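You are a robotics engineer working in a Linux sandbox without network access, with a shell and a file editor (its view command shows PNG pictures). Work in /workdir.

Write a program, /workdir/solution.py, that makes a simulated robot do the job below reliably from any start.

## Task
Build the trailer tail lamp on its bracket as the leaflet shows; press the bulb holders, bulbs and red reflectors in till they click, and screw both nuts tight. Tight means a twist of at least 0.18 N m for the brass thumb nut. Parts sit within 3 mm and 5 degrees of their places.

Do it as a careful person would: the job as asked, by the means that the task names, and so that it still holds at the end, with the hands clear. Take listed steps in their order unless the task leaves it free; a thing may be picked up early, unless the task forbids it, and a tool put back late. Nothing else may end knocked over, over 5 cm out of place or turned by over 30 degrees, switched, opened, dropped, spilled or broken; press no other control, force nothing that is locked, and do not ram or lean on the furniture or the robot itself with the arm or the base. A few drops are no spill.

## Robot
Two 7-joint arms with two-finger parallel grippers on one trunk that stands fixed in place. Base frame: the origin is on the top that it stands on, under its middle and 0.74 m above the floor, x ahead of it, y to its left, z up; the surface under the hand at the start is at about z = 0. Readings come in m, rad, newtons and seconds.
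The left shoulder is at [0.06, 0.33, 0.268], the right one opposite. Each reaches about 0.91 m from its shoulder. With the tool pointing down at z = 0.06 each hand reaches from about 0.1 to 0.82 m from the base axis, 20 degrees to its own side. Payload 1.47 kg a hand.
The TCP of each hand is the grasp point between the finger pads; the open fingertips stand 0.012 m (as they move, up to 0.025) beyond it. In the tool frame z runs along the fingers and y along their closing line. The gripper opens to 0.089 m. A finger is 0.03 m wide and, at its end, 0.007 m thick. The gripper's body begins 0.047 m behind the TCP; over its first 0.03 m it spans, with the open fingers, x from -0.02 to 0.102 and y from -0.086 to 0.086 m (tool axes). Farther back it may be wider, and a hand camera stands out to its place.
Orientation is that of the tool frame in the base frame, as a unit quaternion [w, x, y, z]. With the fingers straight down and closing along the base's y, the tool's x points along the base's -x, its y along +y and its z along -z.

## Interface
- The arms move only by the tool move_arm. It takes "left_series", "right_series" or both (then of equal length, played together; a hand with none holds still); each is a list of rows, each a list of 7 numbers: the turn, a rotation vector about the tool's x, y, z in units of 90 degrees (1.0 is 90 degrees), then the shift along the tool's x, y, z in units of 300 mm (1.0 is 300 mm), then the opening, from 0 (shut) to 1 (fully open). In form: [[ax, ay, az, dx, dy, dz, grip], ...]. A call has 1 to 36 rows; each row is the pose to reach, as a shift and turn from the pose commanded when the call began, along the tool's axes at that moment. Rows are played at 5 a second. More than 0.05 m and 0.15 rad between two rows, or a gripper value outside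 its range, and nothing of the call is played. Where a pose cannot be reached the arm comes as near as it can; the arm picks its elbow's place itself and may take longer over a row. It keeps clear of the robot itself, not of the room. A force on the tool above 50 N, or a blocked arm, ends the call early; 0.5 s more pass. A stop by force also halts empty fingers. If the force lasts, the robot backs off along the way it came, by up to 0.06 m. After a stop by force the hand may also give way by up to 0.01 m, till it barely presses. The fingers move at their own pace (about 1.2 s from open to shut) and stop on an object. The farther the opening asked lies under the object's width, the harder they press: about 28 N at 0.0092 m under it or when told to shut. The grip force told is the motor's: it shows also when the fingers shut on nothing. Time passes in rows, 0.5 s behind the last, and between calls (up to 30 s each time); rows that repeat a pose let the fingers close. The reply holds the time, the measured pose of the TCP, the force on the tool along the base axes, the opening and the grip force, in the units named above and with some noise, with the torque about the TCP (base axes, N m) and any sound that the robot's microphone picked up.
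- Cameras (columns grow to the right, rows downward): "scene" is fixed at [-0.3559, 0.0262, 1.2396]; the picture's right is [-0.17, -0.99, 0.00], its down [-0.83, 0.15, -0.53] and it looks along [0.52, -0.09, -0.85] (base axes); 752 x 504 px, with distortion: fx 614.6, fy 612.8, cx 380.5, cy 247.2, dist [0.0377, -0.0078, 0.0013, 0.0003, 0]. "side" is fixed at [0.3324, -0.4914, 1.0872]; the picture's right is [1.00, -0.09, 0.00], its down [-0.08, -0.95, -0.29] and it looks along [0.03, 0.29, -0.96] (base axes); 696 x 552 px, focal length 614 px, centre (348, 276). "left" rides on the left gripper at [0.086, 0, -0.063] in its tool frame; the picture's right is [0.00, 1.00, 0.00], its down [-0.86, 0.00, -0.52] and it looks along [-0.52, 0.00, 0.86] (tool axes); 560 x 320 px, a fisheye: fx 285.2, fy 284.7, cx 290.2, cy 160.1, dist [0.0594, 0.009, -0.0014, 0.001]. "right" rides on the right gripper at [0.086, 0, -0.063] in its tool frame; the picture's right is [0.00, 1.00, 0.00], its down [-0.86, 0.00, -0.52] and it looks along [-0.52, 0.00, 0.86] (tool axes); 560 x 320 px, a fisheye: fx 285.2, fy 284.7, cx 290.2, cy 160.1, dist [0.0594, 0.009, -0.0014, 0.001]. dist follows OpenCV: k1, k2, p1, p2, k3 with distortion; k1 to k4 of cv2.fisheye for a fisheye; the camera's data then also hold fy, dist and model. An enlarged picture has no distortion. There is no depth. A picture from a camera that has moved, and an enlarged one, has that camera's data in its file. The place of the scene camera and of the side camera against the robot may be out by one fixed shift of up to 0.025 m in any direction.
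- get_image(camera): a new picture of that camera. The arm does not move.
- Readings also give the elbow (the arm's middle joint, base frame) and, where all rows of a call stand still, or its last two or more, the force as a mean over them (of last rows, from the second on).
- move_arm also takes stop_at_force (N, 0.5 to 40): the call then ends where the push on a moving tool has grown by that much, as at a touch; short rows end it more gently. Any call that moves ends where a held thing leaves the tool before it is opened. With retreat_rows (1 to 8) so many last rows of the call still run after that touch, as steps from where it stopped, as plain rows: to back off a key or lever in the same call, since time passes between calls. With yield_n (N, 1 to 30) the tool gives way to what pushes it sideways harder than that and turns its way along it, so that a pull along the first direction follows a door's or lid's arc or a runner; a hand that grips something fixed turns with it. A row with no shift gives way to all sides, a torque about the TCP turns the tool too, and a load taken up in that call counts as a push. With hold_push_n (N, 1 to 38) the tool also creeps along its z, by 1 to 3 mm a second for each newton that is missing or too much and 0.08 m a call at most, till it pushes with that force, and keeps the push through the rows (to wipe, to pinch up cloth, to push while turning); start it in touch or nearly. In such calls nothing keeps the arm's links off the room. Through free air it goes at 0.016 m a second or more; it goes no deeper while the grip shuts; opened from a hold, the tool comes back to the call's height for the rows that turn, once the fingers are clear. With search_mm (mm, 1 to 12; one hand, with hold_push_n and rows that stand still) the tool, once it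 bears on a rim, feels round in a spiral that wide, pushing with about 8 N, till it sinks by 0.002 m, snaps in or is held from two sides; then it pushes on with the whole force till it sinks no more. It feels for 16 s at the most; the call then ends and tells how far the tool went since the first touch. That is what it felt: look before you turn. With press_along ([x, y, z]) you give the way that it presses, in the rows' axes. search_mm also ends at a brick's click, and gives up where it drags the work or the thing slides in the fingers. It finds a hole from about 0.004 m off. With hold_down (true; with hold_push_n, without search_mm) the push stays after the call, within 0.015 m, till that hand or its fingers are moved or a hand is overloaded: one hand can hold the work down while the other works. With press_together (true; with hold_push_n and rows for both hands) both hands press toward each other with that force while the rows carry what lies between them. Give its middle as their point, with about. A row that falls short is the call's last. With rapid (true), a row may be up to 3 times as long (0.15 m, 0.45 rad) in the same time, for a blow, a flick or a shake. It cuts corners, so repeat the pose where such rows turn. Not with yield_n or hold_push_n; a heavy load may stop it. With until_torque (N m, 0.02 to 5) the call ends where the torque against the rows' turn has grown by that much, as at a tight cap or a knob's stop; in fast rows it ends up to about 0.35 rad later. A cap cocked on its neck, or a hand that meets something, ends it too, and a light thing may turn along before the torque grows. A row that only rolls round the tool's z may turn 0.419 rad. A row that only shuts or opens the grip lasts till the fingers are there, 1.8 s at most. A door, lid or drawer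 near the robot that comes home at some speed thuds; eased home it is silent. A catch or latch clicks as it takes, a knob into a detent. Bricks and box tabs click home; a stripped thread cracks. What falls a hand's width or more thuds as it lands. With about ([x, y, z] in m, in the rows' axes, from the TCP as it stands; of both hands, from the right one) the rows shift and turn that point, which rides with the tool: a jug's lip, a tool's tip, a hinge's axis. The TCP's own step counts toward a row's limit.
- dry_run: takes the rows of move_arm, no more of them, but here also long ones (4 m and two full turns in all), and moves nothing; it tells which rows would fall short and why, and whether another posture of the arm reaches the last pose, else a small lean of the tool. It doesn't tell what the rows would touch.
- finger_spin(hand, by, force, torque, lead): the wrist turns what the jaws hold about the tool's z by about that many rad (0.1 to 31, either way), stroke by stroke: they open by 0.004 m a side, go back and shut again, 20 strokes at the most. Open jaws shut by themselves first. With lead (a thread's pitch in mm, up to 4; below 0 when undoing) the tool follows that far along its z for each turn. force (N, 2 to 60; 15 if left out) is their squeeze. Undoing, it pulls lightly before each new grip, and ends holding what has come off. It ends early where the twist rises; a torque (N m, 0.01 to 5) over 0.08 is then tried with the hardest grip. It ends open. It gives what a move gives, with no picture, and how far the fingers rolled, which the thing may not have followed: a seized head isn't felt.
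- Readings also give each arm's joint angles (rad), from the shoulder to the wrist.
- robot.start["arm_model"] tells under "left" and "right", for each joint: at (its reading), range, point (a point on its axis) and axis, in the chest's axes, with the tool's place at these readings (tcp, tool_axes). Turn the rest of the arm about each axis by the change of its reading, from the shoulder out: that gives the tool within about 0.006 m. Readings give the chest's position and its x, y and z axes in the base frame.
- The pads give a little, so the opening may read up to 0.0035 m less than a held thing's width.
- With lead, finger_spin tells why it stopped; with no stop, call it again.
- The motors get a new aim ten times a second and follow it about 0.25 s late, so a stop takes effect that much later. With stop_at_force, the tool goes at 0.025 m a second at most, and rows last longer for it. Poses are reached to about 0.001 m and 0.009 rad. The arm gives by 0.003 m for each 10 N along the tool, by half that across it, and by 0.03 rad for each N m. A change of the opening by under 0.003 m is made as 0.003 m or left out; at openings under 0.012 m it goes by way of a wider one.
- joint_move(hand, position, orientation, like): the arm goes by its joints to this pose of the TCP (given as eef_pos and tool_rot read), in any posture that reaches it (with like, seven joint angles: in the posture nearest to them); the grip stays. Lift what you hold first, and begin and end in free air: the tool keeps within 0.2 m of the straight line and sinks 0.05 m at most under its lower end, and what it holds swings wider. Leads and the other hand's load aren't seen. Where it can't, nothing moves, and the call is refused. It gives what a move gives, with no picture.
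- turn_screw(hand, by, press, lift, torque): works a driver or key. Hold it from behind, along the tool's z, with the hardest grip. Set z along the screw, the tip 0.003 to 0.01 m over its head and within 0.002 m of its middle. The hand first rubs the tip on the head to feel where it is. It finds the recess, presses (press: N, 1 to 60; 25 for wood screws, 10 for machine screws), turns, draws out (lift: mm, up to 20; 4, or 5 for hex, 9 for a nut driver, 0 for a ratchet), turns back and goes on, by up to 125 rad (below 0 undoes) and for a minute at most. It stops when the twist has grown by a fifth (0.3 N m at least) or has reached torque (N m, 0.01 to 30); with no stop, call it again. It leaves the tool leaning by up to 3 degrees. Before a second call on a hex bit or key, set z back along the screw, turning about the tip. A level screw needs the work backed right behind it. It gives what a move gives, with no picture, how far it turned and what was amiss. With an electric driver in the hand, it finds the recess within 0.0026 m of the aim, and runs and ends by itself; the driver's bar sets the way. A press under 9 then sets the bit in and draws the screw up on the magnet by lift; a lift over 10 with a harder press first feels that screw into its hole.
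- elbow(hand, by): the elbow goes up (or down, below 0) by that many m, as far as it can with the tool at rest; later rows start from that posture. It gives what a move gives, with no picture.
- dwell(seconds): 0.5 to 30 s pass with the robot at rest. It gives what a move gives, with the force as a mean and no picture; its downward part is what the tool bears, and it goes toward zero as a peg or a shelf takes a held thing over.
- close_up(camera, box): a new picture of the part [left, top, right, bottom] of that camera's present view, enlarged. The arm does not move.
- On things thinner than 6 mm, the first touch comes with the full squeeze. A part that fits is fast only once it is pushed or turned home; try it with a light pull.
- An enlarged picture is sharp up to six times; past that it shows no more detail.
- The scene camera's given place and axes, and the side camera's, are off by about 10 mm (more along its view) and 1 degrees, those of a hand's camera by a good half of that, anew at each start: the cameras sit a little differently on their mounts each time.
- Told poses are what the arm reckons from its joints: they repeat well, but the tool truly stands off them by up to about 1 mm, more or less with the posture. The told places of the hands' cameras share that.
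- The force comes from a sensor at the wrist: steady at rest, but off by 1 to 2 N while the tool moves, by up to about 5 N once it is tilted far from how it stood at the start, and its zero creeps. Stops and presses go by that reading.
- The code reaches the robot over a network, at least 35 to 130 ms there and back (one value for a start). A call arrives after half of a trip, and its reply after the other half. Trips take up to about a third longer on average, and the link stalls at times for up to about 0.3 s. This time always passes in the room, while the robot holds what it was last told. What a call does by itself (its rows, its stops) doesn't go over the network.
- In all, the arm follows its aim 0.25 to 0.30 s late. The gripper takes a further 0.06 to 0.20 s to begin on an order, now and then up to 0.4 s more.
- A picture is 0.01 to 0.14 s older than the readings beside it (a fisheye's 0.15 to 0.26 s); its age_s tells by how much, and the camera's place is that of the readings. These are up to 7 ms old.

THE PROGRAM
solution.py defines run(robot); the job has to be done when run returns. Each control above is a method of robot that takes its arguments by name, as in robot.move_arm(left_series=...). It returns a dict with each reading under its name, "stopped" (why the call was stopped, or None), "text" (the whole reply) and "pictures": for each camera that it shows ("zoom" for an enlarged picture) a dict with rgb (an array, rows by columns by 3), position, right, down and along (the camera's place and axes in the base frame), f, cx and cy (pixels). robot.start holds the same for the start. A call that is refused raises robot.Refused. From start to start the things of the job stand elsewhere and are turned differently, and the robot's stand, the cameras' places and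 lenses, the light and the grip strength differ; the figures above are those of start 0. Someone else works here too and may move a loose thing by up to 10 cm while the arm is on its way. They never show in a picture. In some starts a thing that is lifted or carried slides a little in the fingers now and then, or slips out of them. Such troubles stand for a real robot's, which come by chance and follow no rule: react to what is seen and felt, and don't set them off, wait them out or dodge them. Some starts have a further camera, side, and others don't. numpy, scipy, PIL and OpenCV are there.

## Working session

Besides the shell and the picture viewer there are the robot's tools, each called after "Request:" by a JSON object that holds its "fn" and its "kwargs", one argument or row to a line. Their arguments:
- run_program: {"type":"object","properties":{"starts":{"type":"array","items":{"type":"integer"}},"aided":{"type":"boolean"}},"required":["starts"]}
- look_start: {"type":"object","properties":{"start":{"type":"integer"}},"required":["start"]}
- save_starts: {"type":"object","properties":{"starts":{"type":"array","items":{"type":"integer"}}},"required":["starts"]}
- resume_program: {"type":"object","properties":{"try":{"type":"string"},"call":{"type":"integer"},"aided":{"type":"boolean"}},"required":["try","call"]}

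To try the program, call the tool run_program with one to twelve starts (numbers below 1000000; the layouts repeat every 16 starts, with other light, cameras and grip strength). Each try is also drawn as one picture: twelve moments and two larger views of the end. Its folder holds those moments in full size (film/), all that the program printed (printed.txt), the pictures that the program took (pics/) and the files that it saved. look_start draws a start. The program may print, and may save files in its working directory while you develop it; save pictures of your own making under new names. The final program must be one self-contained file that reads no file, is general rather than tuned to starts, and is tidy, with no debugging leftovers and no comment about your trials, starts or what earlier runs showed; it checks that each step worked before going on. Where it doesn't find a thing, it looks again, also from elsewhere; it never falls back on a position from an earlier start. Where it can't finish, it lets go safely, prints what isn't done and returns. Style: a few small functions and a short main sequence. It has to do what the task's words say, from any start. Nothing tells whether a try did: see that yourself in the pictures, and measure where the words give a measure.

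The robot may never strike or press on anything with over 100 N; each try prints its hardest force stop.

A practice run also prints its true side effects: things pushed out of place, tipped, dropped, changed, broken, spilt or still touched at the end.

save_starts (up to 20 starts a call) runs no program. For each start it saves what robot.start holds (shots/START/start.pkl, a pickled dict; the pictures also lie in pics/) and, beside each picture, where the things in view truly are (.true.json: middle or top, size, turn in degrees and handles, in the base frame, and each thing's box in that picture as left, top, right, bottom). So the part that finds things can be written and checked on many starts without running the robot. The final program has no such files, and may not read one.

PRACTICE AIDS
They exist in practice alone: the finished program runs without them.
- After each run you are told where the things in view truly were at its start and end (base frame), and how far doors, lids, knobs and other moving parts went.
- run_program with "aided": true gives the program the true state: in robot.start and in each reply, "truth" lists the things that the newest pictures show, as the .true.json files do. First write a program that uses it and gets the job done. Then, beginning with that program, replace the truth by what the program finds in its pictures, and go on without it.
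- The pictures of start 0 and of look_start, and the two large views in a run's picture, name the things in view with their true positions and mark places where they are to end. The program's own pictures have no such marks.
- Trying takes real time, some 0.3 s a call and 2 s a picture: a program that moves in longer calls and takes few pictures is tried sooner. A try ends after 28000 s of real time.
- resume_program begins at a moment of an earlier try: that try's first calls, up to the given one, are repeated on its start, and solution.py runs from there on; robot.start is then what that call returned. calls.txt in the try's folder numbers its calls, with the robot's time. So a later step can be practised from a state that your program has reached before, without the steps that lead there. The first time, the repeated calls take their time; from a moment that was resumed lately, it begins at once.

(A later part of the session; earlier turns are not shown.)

View /tmp/a.png

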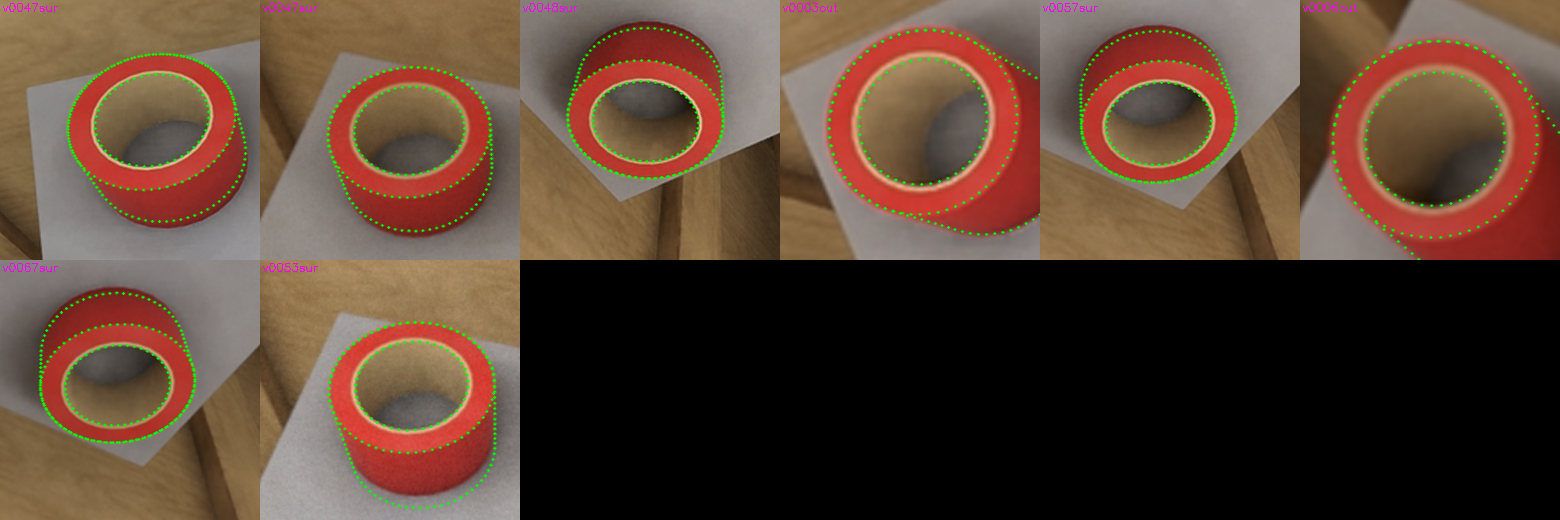

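```bash
cd /workdir/runs; wc -l 0{09,10,11,12,13}*/printed.txt; grep -v -e try -e joint 013_start8/printed.txt | cut -c1-210 | sed -n '22,100p'
```

```text
   96 009_start8/printed.txt
  114 010_start8/printed.txt
  156 011_start8/printed.txt
   88 012_start8/printed.txt
  158 013_start8/printed.txt
  612 total
  [49] 706s move_ l  p[0.3869, 0.3947, 0.0418] F[0.2, -0.6, -0.5] w0.0616 g0.0 
  [50] 707s move_ l  p[0.3879, 0.3951, 0.0269] F[0.2, -0.5, -0.3] w0.0616 g0.0 
  [51] 708s move_ l  p[0.3879, 0.3951, 0.027] F[0.2, -0.7, 0.0] w0.0396 g27.4 left_mean force: [0.22, -0.63, -0.1]
  [52] 710s move_ l  p[0.3884, 0.395, 0.0967] F[-0.1, -0.5, -0.5] w0.0396 g27.7 
  [57] 715s move_ l  p[0.3042, 0.0699, 0.046] F[0.1, -0.7, -0.4] w0.0396 g27.7 
  [58] 717s move_ l {'stop_at_force': 4} p[0.3043, 0.07, 0.0379] F[0.3, -0.6, 0.0] w0.0396 g27.9 stopped in row 7 (left hand): FORCE
  rel [0.3    0.     7.0112]
  [59] 718s move_ l  p[0.3043, 0.0699, 0.0379] F[-0.4, 0.2, 2.5] w0.0396 g27.9 left_mean force: [-0.39, 0.06, 2.52]
  [60] 720s move_ l  p[0.3047, 0.0696, 0.0378] F[-1.5, 1.2, 7.1] w0.0396 g27.8 left_mean force: [-1.45, 1.16, 7.06]
  [61] 721s move_ l  p[0.305, 0.0694, 0.0379] F[-1.9, 0.8, 9.3] w0.0396 g28.2 left_mean force: [-1.79, 0.59, 8.99]
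  [62] 722s move_ l  p[0.3054, 0.0692, 0.0374] F[-0.5, 1.7, 12.0] w0.0396 g28.0 left_mean force: [-0.36, 1.67, 11.96]
  [63] 724s move_ l  p[0.3057, 0.0693, 0.0367] F[-0.3, 1.2, 11.9] w0.0396 g27.8 left_mean force: [-0.34, 1.56, 12.07]
  [64] 724s move_ l  p[0.3056, 0.0694, 0.0366] F[1.7, -1.0, 3.0] w0.0396 g27.8 
  [65] 726s move_ l  p[0.3038, 0.0704, 0.0348] F[0.6, -0.9, -0.2] w0.0516 g0.0 left_mean force: [0.69, -0.89, 0.71]
  [66] 727s move_ l  p[0.3032, 0.071, 0.0951] F[0.3, -1.0, -0.4] w0.0516 g0.0 
  [67] 728s move_ l  p[0.3036, 0.0707, 0.0953] F[0.2, -1.0, -0.5] w0.0156 g0.0 left_mean force: [0.15, -0.94, -0.45]
  [70] 730s move_ l  p[0.3043, 0.0704, 0.0608] F[0.2, -0.4, -0.2] w0.0156 g0.0 
  [71] 733s move_ l {'stop_at_force': 3} p[0.3042, 0.0702, 0.0445] F[0.3, -0.9, 0.8] w0.0156 g0.1 stopped in row 10 (left hand): FORCE
  [72] 734s move_ l  p[0.3047, 0.0696, 0.0446] F[-0.7, -0.1, 4.9] w0.0156 g0.2 left_mean force: [-0.72, 0.17, 5.06]
  [73] 736s move_ l  p[0.3048, 0.0696, 0.0445] F[-2.1, 0.7, 9.8] w0.0156 g0.4 left_mean force: [-2.22, 0.99, 9.5]
  [74] 737s move_ l  p[0.3048, 0.0695, 0.0444] F[-3.7, 2.1, 14.7] w0.0159 g0.9 left_mean force: [-3.65, 2.12, 14.66]
  [75] 739s move_ l  p[0.3048, 0.0694, 0.0443] F[-3.4, 4.0, 21.2] w0.0164 g1.7 left_mean force: [-3.49, 4.02, 21.16]
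  [76] 740s move_ l  p[0.3048, 0.0694, 0.0441] F[-4.0, 4.2, 25.2] w0.0164 g2.6 left_mean force: [-4.06, 4.2, 25.28]
  [77] 742s move_ l  p[0.3044, 0.0692, 0.043] F[-5.9, 5.3, 30.4] w0.0168 g2.7 left_mean force: [-5.8, 5.19, 30.36] | heard: snap
  [78] 743s move_ l  p[0.3015, 0.0721, 0.0896] F[0.3, -0.8, -0.8] w0.0156 g0.1 
  [83] 749s move_ l  p[0.5658, 0.2779, 0.0967] F[0.0, -1.0, -0.1] w0.062 g0.0 left_mean force: [0.01, -0.87, -0.2]
  [85] 750s move_ l  p[0.5657, 0.2782, 0.0412] F[0.1, -0.8, -0.3] w0.062 g0.0 
  [86] 752s move_ l  p[0.5657, 0.278, 0.027] F[-0.1, -0.7, -0.3] w0.062 g0.1 
  [87] 753s move_ l  p[0.5657, 0.278, 0.0271] F[-0.1, -0.7, 0.1] w0.04 g28.3 left_mean force: [-0.03, -0.72, 0.01]
  [88] 755s move_ l  p[0.5662, 0.2781, 0.0975] F[0.3, -0.8, -0.7] w0.04 g27.7 
  [94] 764s move_ l  p[0.3044, -0.1705, 0.0466] F[0.2, -0.7, -0.6] w0.04 g27.8 
  [95] 766s move_ l {'stop_at_force': 4} p[0.3043, -0.1706, 0.038] F[-0.1, -0.5, 0.1] w0.04 g27.4 stopped in row 8 (left hand): FORCE
  rel [ 0.3    -0.6     7.1112]
  [96] 767s move_ l  p[0.3043, -0.1707, 0.038] F[-0.2, -0.2, 2.3] w0.04 g27.7 left_mean force: [-0.28, -0.07, 1.99]
  [97] 769s move_ l  p[0.3044, -0.1708, 0.038] F[-0.2, -0.4, 4.9] w0.04 g27.8 left_mean force: [-0.19, -0.21, 4.97]
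  [98] 770s move_ l  p[0.3044, -0.1709, 0.038] F[-1.2, 1.8, 8.8] w0.04 g27.5 left_mean force: [-1.27, 1.89, 8.84]
  [99] 772s move_ l  p[0.3053, -0.1712, 0.0367] F[-0.5, 1.6, 9.7] w0.04 g28.0 left_mean force: [-0.61, 1.75, 9.68]
  [100] 773s move_ l  p[0.3059, -0.1712, 0.0359] F[0.7, 0.7, 9.5] w0.04 g28.4 left_mean force: [0.62, 0.92, 9.58]
  [101] 774s move_ l  p[0.3057, -0.171, 0.0359] F[2.0, -2.5, 2.4] w0.04 g27.7 
  [102] 775s move_ l  p[0.304, -0.1699, 0.0335] F[0.1, -1.0, -0.4] w0.0516 g0.1 left_mean force: [0.53, -1.23, 0.23]
  [103] 776s move_ l  p[0.3034, -0.1693, 0.0932] F[-0.2, -0.6, -1.0] w0.0516 g0.0 
  [104] 778s move_ l  p[0.3036, -0.1698, 0.0935] F[-0.5, -0.8, -0.5] w0.0156 g0.1 left_mean force: [-0.34, -0.86, -0.6]
  [107] 780s move_ l  p[0.3037, -0.17, 0.0609] F[-0.1, -0.9, -0.2] w0.0156 g0.2 
  [108] 782s move_ l {'stop_at_force': 3} p[0.3033, -0.1707, 0.0512] F[-0.2, -0.6, 0.3] w0.0156 g0.0 stopped in row 8 (left hand): FORCE
  [109] 783s move_ l  p[0.3038, -0.1708, 0.0509] F[-1.2, 0.3, 3.5] w0.0156 g0.6 left_mean force: [-1.21, 0.18, 3.44]
  [110] 785s move_ l  p[0.3036, -0.1711, 0.0508] F[-1.3, -0.1, 6.1] w0.0156 g0.4 left_mean force: [-1.37, -0.09, 6.2]
  [111] 786s move_ l  p[0.3038, -0.1714, 0.0507] F[-3.7, 2.9, 12.1] w0.0159 g1.7 left_mean force: [-3.62, 2.87, 12.08]
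  [112] 788s move_ l  p[0.3036, -0.1717, 0.0505] F[-4.5, 4.7, 18.6] w0.0164 g2.1 left_mean force: [-4.41, 4.7, 18.51]
  [113] 790s move_ l  p[0.3029, -0.1718, 0.0503] F[-3.9, 6.0, 23.2] w0.0168 g2.9 left_mean force: [-4.07, 6.0, 23.22]
  [114] 791s move_ l  p[0.3027, -0.1717, 0.0503] F[-4.2, 6.1, 28.8] w0.0168 g3.9 left_mean force: [-4.31, 6.34, 28.82]
  [115] 793s move_ l  p[0.3027, -0.1714, 0.0503] F[-5.8, 9.1, 35.4] w0.0159 g10.6 left_mean force: [-4.88, 7.4, 33.36]
  [116] 795s move_ l  p[0.3023, -0.1707, 0.0501] F[-5.1, 9.3, 38.5] w0.014 g10.5 left_mean force: [-5.3, 9.34, 38.53]
  [117] 797s move_ l  p[0.299, -0.1641, 0.086] F[0.1, -0.9, -0.3] w0.0159 g0.1 
  [122] 802s move_ l  p[0.3572, 0.2615, 0.099] F[0.1, -0.5, -0.2] w0.046 g0.0 left_mean force: [-0.07, -0.47, -0.44]
  [124] 803s move_ l  p[0.3577, 0.262, 0.0444] F[-0.2, -0.7, -0.3] w0.046 g0.2 
  [125] 804s move_ l  p[0.3575, 0.2619, 0.0293] F[-0.1, -1.0, -0.6] w0.046 g0.1 
  [126] 806s move_ l  p[0.3574, 0.2618, 0.0293] F[-0.1, -0.8, -0.5] w0.026 g27.8 left_mean force: [0.09, -0.79, -0.48]
  [127] 807s move_ l  p[0.3576, 0.2616, 0.0995] F[-0.5, -0.5, -0.7] w0.026 g27.8 
  [131] 812s move_ l  p[0.3697, 0.0695, 0.1069] F[0.3, -0.5, -0.9] w0.026 g28.0 
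  [132] 816s move_ l {'stop_at_force': 3} p[0.3698, 0.0704, 0.0909] F[-0.5, -0.5, 0.0] w0.026 g28.1 stopped in row 19 (left hand): FORCE
  rel [-0.2     0.4    -8.0432]
  [134] 846s finge l {'by': 6.28, 'lead': 1.25, 'torque': 0.25} p[0.37, 0.0696, 0.0894] F[-0.2, -1.0, 0.2] w0.0388 g0.1 left_mean force: [-0.14, -0.95, -0.07] | fingers rolled: 6.283 | strokes: 4
  rel [ 0.     -0.4    -9.5432] [0.15, -0.03, 0.0] [0.461, 0.023, 0.239, 2.461, -0.017, 0.663, -0.862]
  [136] 898s finge l {'by': 12.56, 'lead': 1.25, 'torque': 0.25} p[0.3696, 0.0697, 0.0869] F[-0.3, -0.9, 0.1] w0.0388 g0.0 left_mean force: [-0.21, -0.97, 0.02] | fingers rolled: 12.566 | strokes: 6
  rel [ -0.4     -0.3    -12.0432] [0.14, -0.06, 0.0] [0.384, 0.024, 0.319, 2.471, -0.037, 0.644, -0.836]
  [138] 952s finge l {'by': 12.56, 'lead': 1.25, 'torque': 0.25} p[0.3698, 0.0697, 0.083] F[-0.1, -1.1, -0.2] w0.0396 g0.0 left_mean force: [-0.03, -0.97, -0.27] | fingers rolled: 12.566 | strokes: 6
  rel [ -0.2     -0.3    -15.9432] [0.16, -0.03, 0.01] [0.353, 0.035, 0.354, 2.473, -0.063, 0.632, -0.812]
  [140] 989s finge l {'by': 12.56, 'lead': 1.25, 'torque': 0.25} p[0.3697, 0.0695, 0.0803] F[-0.2, -0.8, -0.5] w0.0384 g0.2 left_mean force: [-0.14, -0.68, -0.44] | fingers rolled: 6.231 | strokes: 5 | stopped:
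  rel [ -0.3     -0.5    -18.6432] [0.13, -0.04, 0.0] [0.365, 0.038, 0.342, 2.482, -0.061, 0.613, 0.161]
  [142] 990s move_ l  p[0.3699, 0.0695, 0.1602] F[-0.1, -0.8, -0.4] w0.0384 g0.1 
  [147] 996s move_ l  p[0.4799, 0.2723, 0.0989] F[-0.3, -0.7, -0.6] w0.0464 g0.1 left_mean force: [-0.19, -0.72, -0.6]
  [149] 997s move_ l  p[0.4797, 0.2721, 0.0436] F[-0.4, -1.0, -0.4] w0.0464 g0.1 
  [150] 998s move_ l  p[0.4796, 0.2727, 0.0285] F[-0.7, -0.8, -0.5] w0.0464 g0.1 
  [151] 1000s move_ l  p[0.4795, 0.2727, 0.0284] F[-0.5, -0.7, -0.5] w0.0256 g27.6 left_mean force: [-0.65, -0.78, -0.39]
  [152] 1002s move_ l  p[0.4791, 0.2728, 0.0989] F[0.0, -1.0, -1.0] w0.0256 g28.2 
  [157] 1006s move_ l  p[0.3697, -0.1706, 0.1068] F[-0.4, -0.7, -0.6] w0.0256 g28.0 
  [158] 1009s move_ l {'stop_at_force': 3} p[0.3695, -0.1709, 0.0988] F[0.0, -1.0, -0.3] w0.0256 g27.6 stopped in row 12 (left hand): FORCE
  rel [-0.5    -0.9    -0.1432]
  [159] 1016s move_ l {'hold_push_n': 6, 'search_mm': 3} p[0.3701, -0.1676, 0.0903] F[-1.4, -2.0, 0.3] w0.0256 g27.4 left_mean force: [-1.3, -0.6, 4.05] | the left tool went since the first touch: [0.0002, 0.00
```

```bash
cd /workdir/runs; grep -h -A1 -e search_mm 0{07,08,09,10,11,12,13}*/printed.txt | cut -c1-420 | head -30; grep -h "stopped:" 013*/printed.txt | sed 's/.*strokes/strokes/' | head -4;  grep -h -e "left the tool" -e heard 0{07,08,09,10,11,12,13}*/printed.txt | cut -c1-260 | head -20
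```

```text
  [75] 252s move_ r {'hold_push_n': 8, 'search_mm': 4} p[0.3713, -0.0515, 0.0521] F[-0.2, -0.1, 0.9] w0.0508 g26.9 right_mean force: [-1.53, -0.93, 6.33] | the right tool went since the first touch: [-0.0013, -0.0037, -0.0152] | stopped in row 3 (right hand): it sank and bears again, or is held from two sides; the commanded pose is now the measured one
  rel [ 1.3    -2.     -0.3667]
--
  [55] 267s move_ r {'hold_push_n': 8, 'search_mm': 4, 'press_along': [0.002826848064408186, 1.9977724836806477e-06, 0.999996004455033]} p[0.3709, -0.0523, 0.052] F[-2.4, -2.8, 14.9] w0.0508 g27.3 right_mean force: [0.07, -0.41, 7.32] | the right tool went since the first touch: [-0.0007, -0.0018, -0.0019] | stops so far: 1, the hardest at 50 N
  rel [ 0.9    -2.3    -0.4667]
--
  [159] 1016s move_ l {'hold_push_n': 6, 'search_mm': 3} p[0.3701, -0.1676, 0.0903] F[-1.4, -2.0, 0.3] w0.0256 g27.4 left_mean force: [-1.3, -0.6, 4.05] | the left tool went since the first touch: [0.0002, 0.0035, -0.0082] | stopped in row 3 (left hand): it sank and bears again, or is held from two sides; the commanded pose is now the measured one
  rel [ 0.1     2.4    -8.6432]
strokes: 5 | stopped: the twist at the wrist rose to the torque asked for
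strokes: 5 | stopped: the twist at the wrist rose to the torque asked for
  [7] 137s move_ l {'hold_push_n': 25} p[0.3685, -0.1144, 0.0569] F[-8.9, 7.7, 25.1] w0.0 g22.2 left_mean force: [-8.51, 7.29, 24.02] | heard: snap
  [14] 151s move_ l {'stop_at_force': 40} p[0.3692, -0.052, 0.0571] F[-11.9, 8.3, 28.4] w0.0 g21.6 heard: snap
  [20] 198s move_ l  p[0.3703, 0.0116, 0.0571] F[-1.4, 0.8, 2.0] w0.012 g0.0 heard: snap | stops so far: 1, the hardest at 50 N | stopped in row 3 (left hand): the force on the tool passed its limit at 50 N (the readings are from after the stop); the commanded
  [44] 372s move_ l  p[0.3714, 0.0102, 0.0874] F[-5.0, 4.3, 25.8] w0.0 g21.8 left_mean force: [-4.88, 4.25, 25.46] | heard: snap
  [104] 450s move_ l  p[0.3658, -0.0476, 0.1235] F[-0.3, -0.7, -0.1] w0.0 g20.3 heard: snap
  [160] 525s move_ l  p[0.3714, -0.114, 0.0877] F[-1.7, 2.9, 17.0] w0.0 g22.4 left_mean force: [-1.65, 2.81, 17.01] | heard: snap
  [77] 742s move_ l  p[0.3044, 0.0692, 0.043] F[-5.9, 5.3, 30.4] w0.0168 g2.7 left_mean force: [-5.8, 5.19, 30.36] | heard: snap
```

```bash
cd /workdir/runs; grep -h -B14 -e heard 009*/printed.txt | grep -v -e try | cut -c1-120 | sed -n '1,32p'; echo; grep -h -B16 -e heard 012*/printed.txt | grep -v -e try | cut -c1-120 | sed -n '1,18p'
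```

```text
(no output)
```

```bash
cd /workdir/runs; grep -h -B17 -e heard 010*/printed.txt | grep -v -e try | cut -c1-110 | sed -n '1,18p;28,50p'; echo; grep -h -B19 -e "372s" 01[12]*/printed.txt | grep -v -e try | cut -c1-110;  grep -h -B22 -A2 -e "450s" 01[12]*/printed.txt | grep -v -e try | cut -c1-110
```

```text
  [2] 175s move_ l  p[0.3755, 0.0062, 0.0538] F[-0.8, -0.1, 5.8] w0.0228 g27.7 left_mean force: [-1.0, -0.15, 
  [3] 176s move_ l  p[0.3756, 0.0061, 0.0533] F[-2.2, 1.1, 9.9] w0.0228 g28.4 left_mean force: [-2.05, 1.02, 9
  [4] 178s move_ l  p[0.3756, 0.0065, 0.0532] F[-1.9, 0.5, 12.2] w0.0228 g28.1 left_mean force: [-1.98, 0.47, 
  [5] 179s move_ l  p[0.3755, 0.0061, 0.0524] F[-1.0, 1.0, 12.8] w0.0228 g27.7 left_mean force: [-0.98, 1.09, 
  [6] 180s move_ l  p[0.3753, 0.0063, 0.0524] F[2.5, -1.8, 2.2] w0.0228 g28.0 
  [7] 181s move_ l  p[0.3739, 0.0069, 0.0515] F[-0.2, -0.5, 0.1] w0.04 g0.0 left_mean force: [0.52, -0.76, 0.6
  [8] 182s move_ l  p[0.374, 0.0068, 0.1114] F[-0.1, -0.5, -0.3] w0.04 g0.1 
  [10] 184s move_ l  p[0.3742, 0.0069, 0.1112] F[0.1, -0.6, -0.3] w0.012 g0.0 left_mean force: [0.08, -0.55, -
  [11] 185s joint l  p[0.37, 0.0122, 0.1076] F[-0.3, -0.7, -0.4] w0.012 g0.0 
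  [13] 187s move_ l  p[0.37, 0.012, 0.0776] F[-0.4, -0.6, 0.1] w0.012 g0.0 
  [14] 189s move_ l {'stop_at_force': 3} p[0.3704, 0.0118, 0.0624] F[-0.3, -0.8, 0.4] w0.012 g0.1 stopped in r
  [15] 191s move_ l  p[0.3704, 0.0116, 0.0623] F[-1.7, 0.9, 4.3] w0.012 g0.0 left_mean force: [-1.72, 0.61, 4.
  [16] 192s move_ l  p[0.3706, 0.0115, 0.0623] F[-2.2, 0.5, 7.9] w0.012 g0.1 left_mean force: [-2.24, 0.7, 7.9
  [17] 194s move_ l  p[0.3708, 0.0111, 0.0621] F[-2.6, 3.0, 13.7] w0.0124 g0.2 left_mean force: [-2.6, 3.03, 1
  [18] 195s move_ l  p[0.3712, 0.0113, 0.0615] F[-3.4, 3.2, 17.5] w0.0124 g1.0 left_mean force: [-3.18, 3.14, 
  [19] 197s move_ l  p[0.3711, 0.0113, 0.0605] F[-3.5, 4.8, 22.9] w0.0128 g2.1 left_mean force: [-3.65, 4.75, 
  [20] 198s move_ l  p[0.3703, 0.0116, 0.0571] F[-1.4, 0.8, 2.0] w0.012 g0.0 heard: snap | stops so far: 1, th

  [26] 346s move_ l {'stop_at_force': 4} p[0.37, 0.0121, 0.0834] F[-0.4, -0.7, -0.2] w0.0184 g27.4 stopped in 
  rel [ 0.      0.1    13.4023]
  [27] 347s move_ l  p[0.3699, 0.012, 0.0834] F[-1.3, 0.0, 2.4] w0.0184 g27.3 left_mean force: [-1.33, -0.09, 
  [28] 348s move_ l  p[0.3699, 0.0121, 0.0808] F[-0.2, -0.4, 0.0] w0.0184 g28.5 left_mean force: [-0.46, -0.42
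  [29] 350s move_ l  p[0.3697, 0.0121, 0.0773] F[0.0, -0.7, 0.0] w0.0184 g27.9 left_mean force: [0.0, -0.68, 0
  [30] 352s move_ l  p[0.3698, 0.0118, 0.0749] F[-1.5, 0.5, 4.3] w0.0184 g27.6 left_mean force: [-1.6, 0.79, 4
  [31] 354s move_ l  p[0.37, 0.0117, 0.0747] F[-3.6, 3.2, 11.2] w0.0184 g28.1 left_mean force: [-3.71, 3.24, 1
  [32] 354s move_ l  p[0.3698, 0.0116, 0.0748] F[0.0, 1.2, 2.7] w0.0184 g28.1 
  [33] 356s move_ l  p[0.3696, 0.0116, 0.0733] F[-0.6, -0.7, 0.2] w0.0284 g0.0 left_mean force: [-0.47, -0.34,
  [34] 357s move_ l  p[0.369, 0.0117, 0.1335] F[0.1, -0.5, -0.2] w0.0284 g0.1 
  [35] 358s move_ l  p[0.3693, 0.0114, 0.1338] F[0.0, -0.4, -0.2] w0.0 g22.5 left_mean force: [0.0, -0.45, -0.
  [36] 361s joint l  p[0.3701, 0.0117, 0.1347] F[-0.3, -0.6, -0.1] w0.0 g22.8 
  [38] 362s move_ l  p[0.3708, 0.0118, 0.1046] F[-0.2, -0.7, 0.0] w0.0 g23.0 
  [39] 365s move_ l {'stop_at_force': 3} p[0.3706, 0.0117, 0.0887] F[-0.5, -0.3, 0.7] w0.0 g22.5 stopped in ro
  [40] 366s move_ l  p[0.3706, 0.0117, 0.0885] F[-0.7, -0.2, 2.9] w0.0 g22.1 left_mean force: [-0.57, -0.14, 2
  [41] 368s move_ l  p[0.3713, 0.0109, 0.0885] F[-0.7, 0.0, 8.2] w0.0 g21.8 left_mean force: [-0.8, 0.16, 8.21
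  [42] 369s move_ l  p[0.3711, 0.0106, 0.0884] F[-1.1, 0.9, 13.3] w0.0 g22.1 left_mean force: [-1.05, 0.95, 13
  [43] 371s move_ l  p[0.3719, 0.0094, 0.088] F[-1.9, 1.1, 18.3] w0.0 g22.8 left_mean force: [-2.13, 1.36, 18.
  [44] 372s move_ l  p[0.3714, 0.0102, 0.0874] F[-5.0, 4.3, 25.8] w0.0 g21.8 left_mean force: [-4.88, 4.25, 25
  rel [ 0.     -0.7     5.9023]
  [83] 420s move_ l  p[0.3701, -0.0509, 0.0758] F[-0.4, -0.5, 2.5] w0.0188 g28.0 left_mean force: [-0.44, -0.5
  [84] 422s move_ l  p[0.3703, -0.0508, 0.0755] F[-0.8, -0.7, 5.4] w0.0188 g27.7 left_mean force: [-0.76, -0.3
  [85] 423s move_ l  p[0.3706, -0.0512, 0.0755] F[-1.3, 0.2, 7.6] w0.0188 g27.9 left_mean force: [-1.53, 0.49,
  [86] 424s move_ l  p[0.3706, -0.0517, 0.0754] F[-2.3, 0.8, 11.0] w0.0188 g27.6 left_mean force: [-2.3, 0.94,
  [87] 426s move_ l  p[0.3703, -0.0525, 0.0754] F[-1.6, 1.3, 13.8] w0.0188 g27.6 left_mean force: [-1.65, 1.23
  [88] 426s move_ l  p[0.3702, -0.0521, 0.0755] F[0.4, -1.9, 6.4] w0.0188 g27.6 
  [89] 428s move_ l  p[0.37, -0.0518, 0.0755] F[-0.1, -0.4, -0.1] w0.0284 g0.1 left_mean force: [-0.15, -0.54,
  [90] 429s move_ l  p[0.369, -0.0503, 0.1316] F[-0.6, -0.7, -0.3] w0.0284 g0.0 
  [91] 431s move_ l  p[0.3695, -0.0505, 0.1321] F[-0.5, -0.6, -0.3] w0.0 g20.5 left_mean force: [-0.42, -0.69,
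  [92] 433s joint l  p[0.3697, -0.0503, 0.1341] F[-0.4, -0.4, -0.1] w0.0 g20.2 
  [94] 434s move_ l  p[0.3699, -0.0499, 0.1042] F[-0.3, -0.4, -0.3] w0.0 g20.2 
  [95] 437s move_ l {'stop_at_force': 3} p[0.3703, -0.0503, 0.0898] F[-0.5, -0.5, 0.2] w0.0 g20.3 stopped in r
  [96] 438s move_ l  p[0.3706, -0.0508, 0.0896] F[-0.8, -0.3, 4.2] w0.0 g21.8 left_mean force: [-0.62, -0.37, 
  [97] 440s move_ l  p[0.3705, -0.0509, 0.0894] F[-1.3, 0.2, 7.7] w0.0 g21.7 left_mean force: [-1.37, 0.16, 7.
  [98] 441s move_ l  p[0.3708, -0.0521, 0.0892] F[-1.9, 0.4, 11.9] w0.0 g21.8 left_mean force: [-2.01, 0.52, 1
  [99] 443s move_ l  p[0.3715, -0.053, 0.089] F[-1.5, 0.8, 16.2] w0.0 g22.0 left_mean force: [-1.94, 0.64, 16.
  [100] 444s move_ l  p[0.3717, -0.0539, 0.0885] F[-3.0, 2.7, 23.1] w0.0 g22.1 left_mean force: [-2.78, 2.58, 
  [101] 446s move_ l  p[0.3716, -0.0539, 0.0885] F[-3.8, 3.6, 28.1] w0.0 g22.2 left_mean force: [-3.89, 3.72, 
  [102] 448s move_ l  p[0.3715, -0.054, 0.0884] F[-5.5, 5.3, 35.0] w0.0 g22.1 left_mean force: [-5.39, 5.31, 3
  [103] 449s move_ l  p[0.3714, -0.054, 0.0883] F[-6.1, 5.9, 40.0] w0.0 g22.2 left_mean force: [-6.18, 5.98, 4
  [104] 450s move_ l  p[0.3658, -0.0476, 0.1235] F[-0.3, -0.7, -0.1] w0.0 g20.3 heard: snap
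  [106] 452s joint l  p[0.4262, 0.0641, 0.1085] F[-0.4, -0.5, -0.2] w0.0 g20.5 
```

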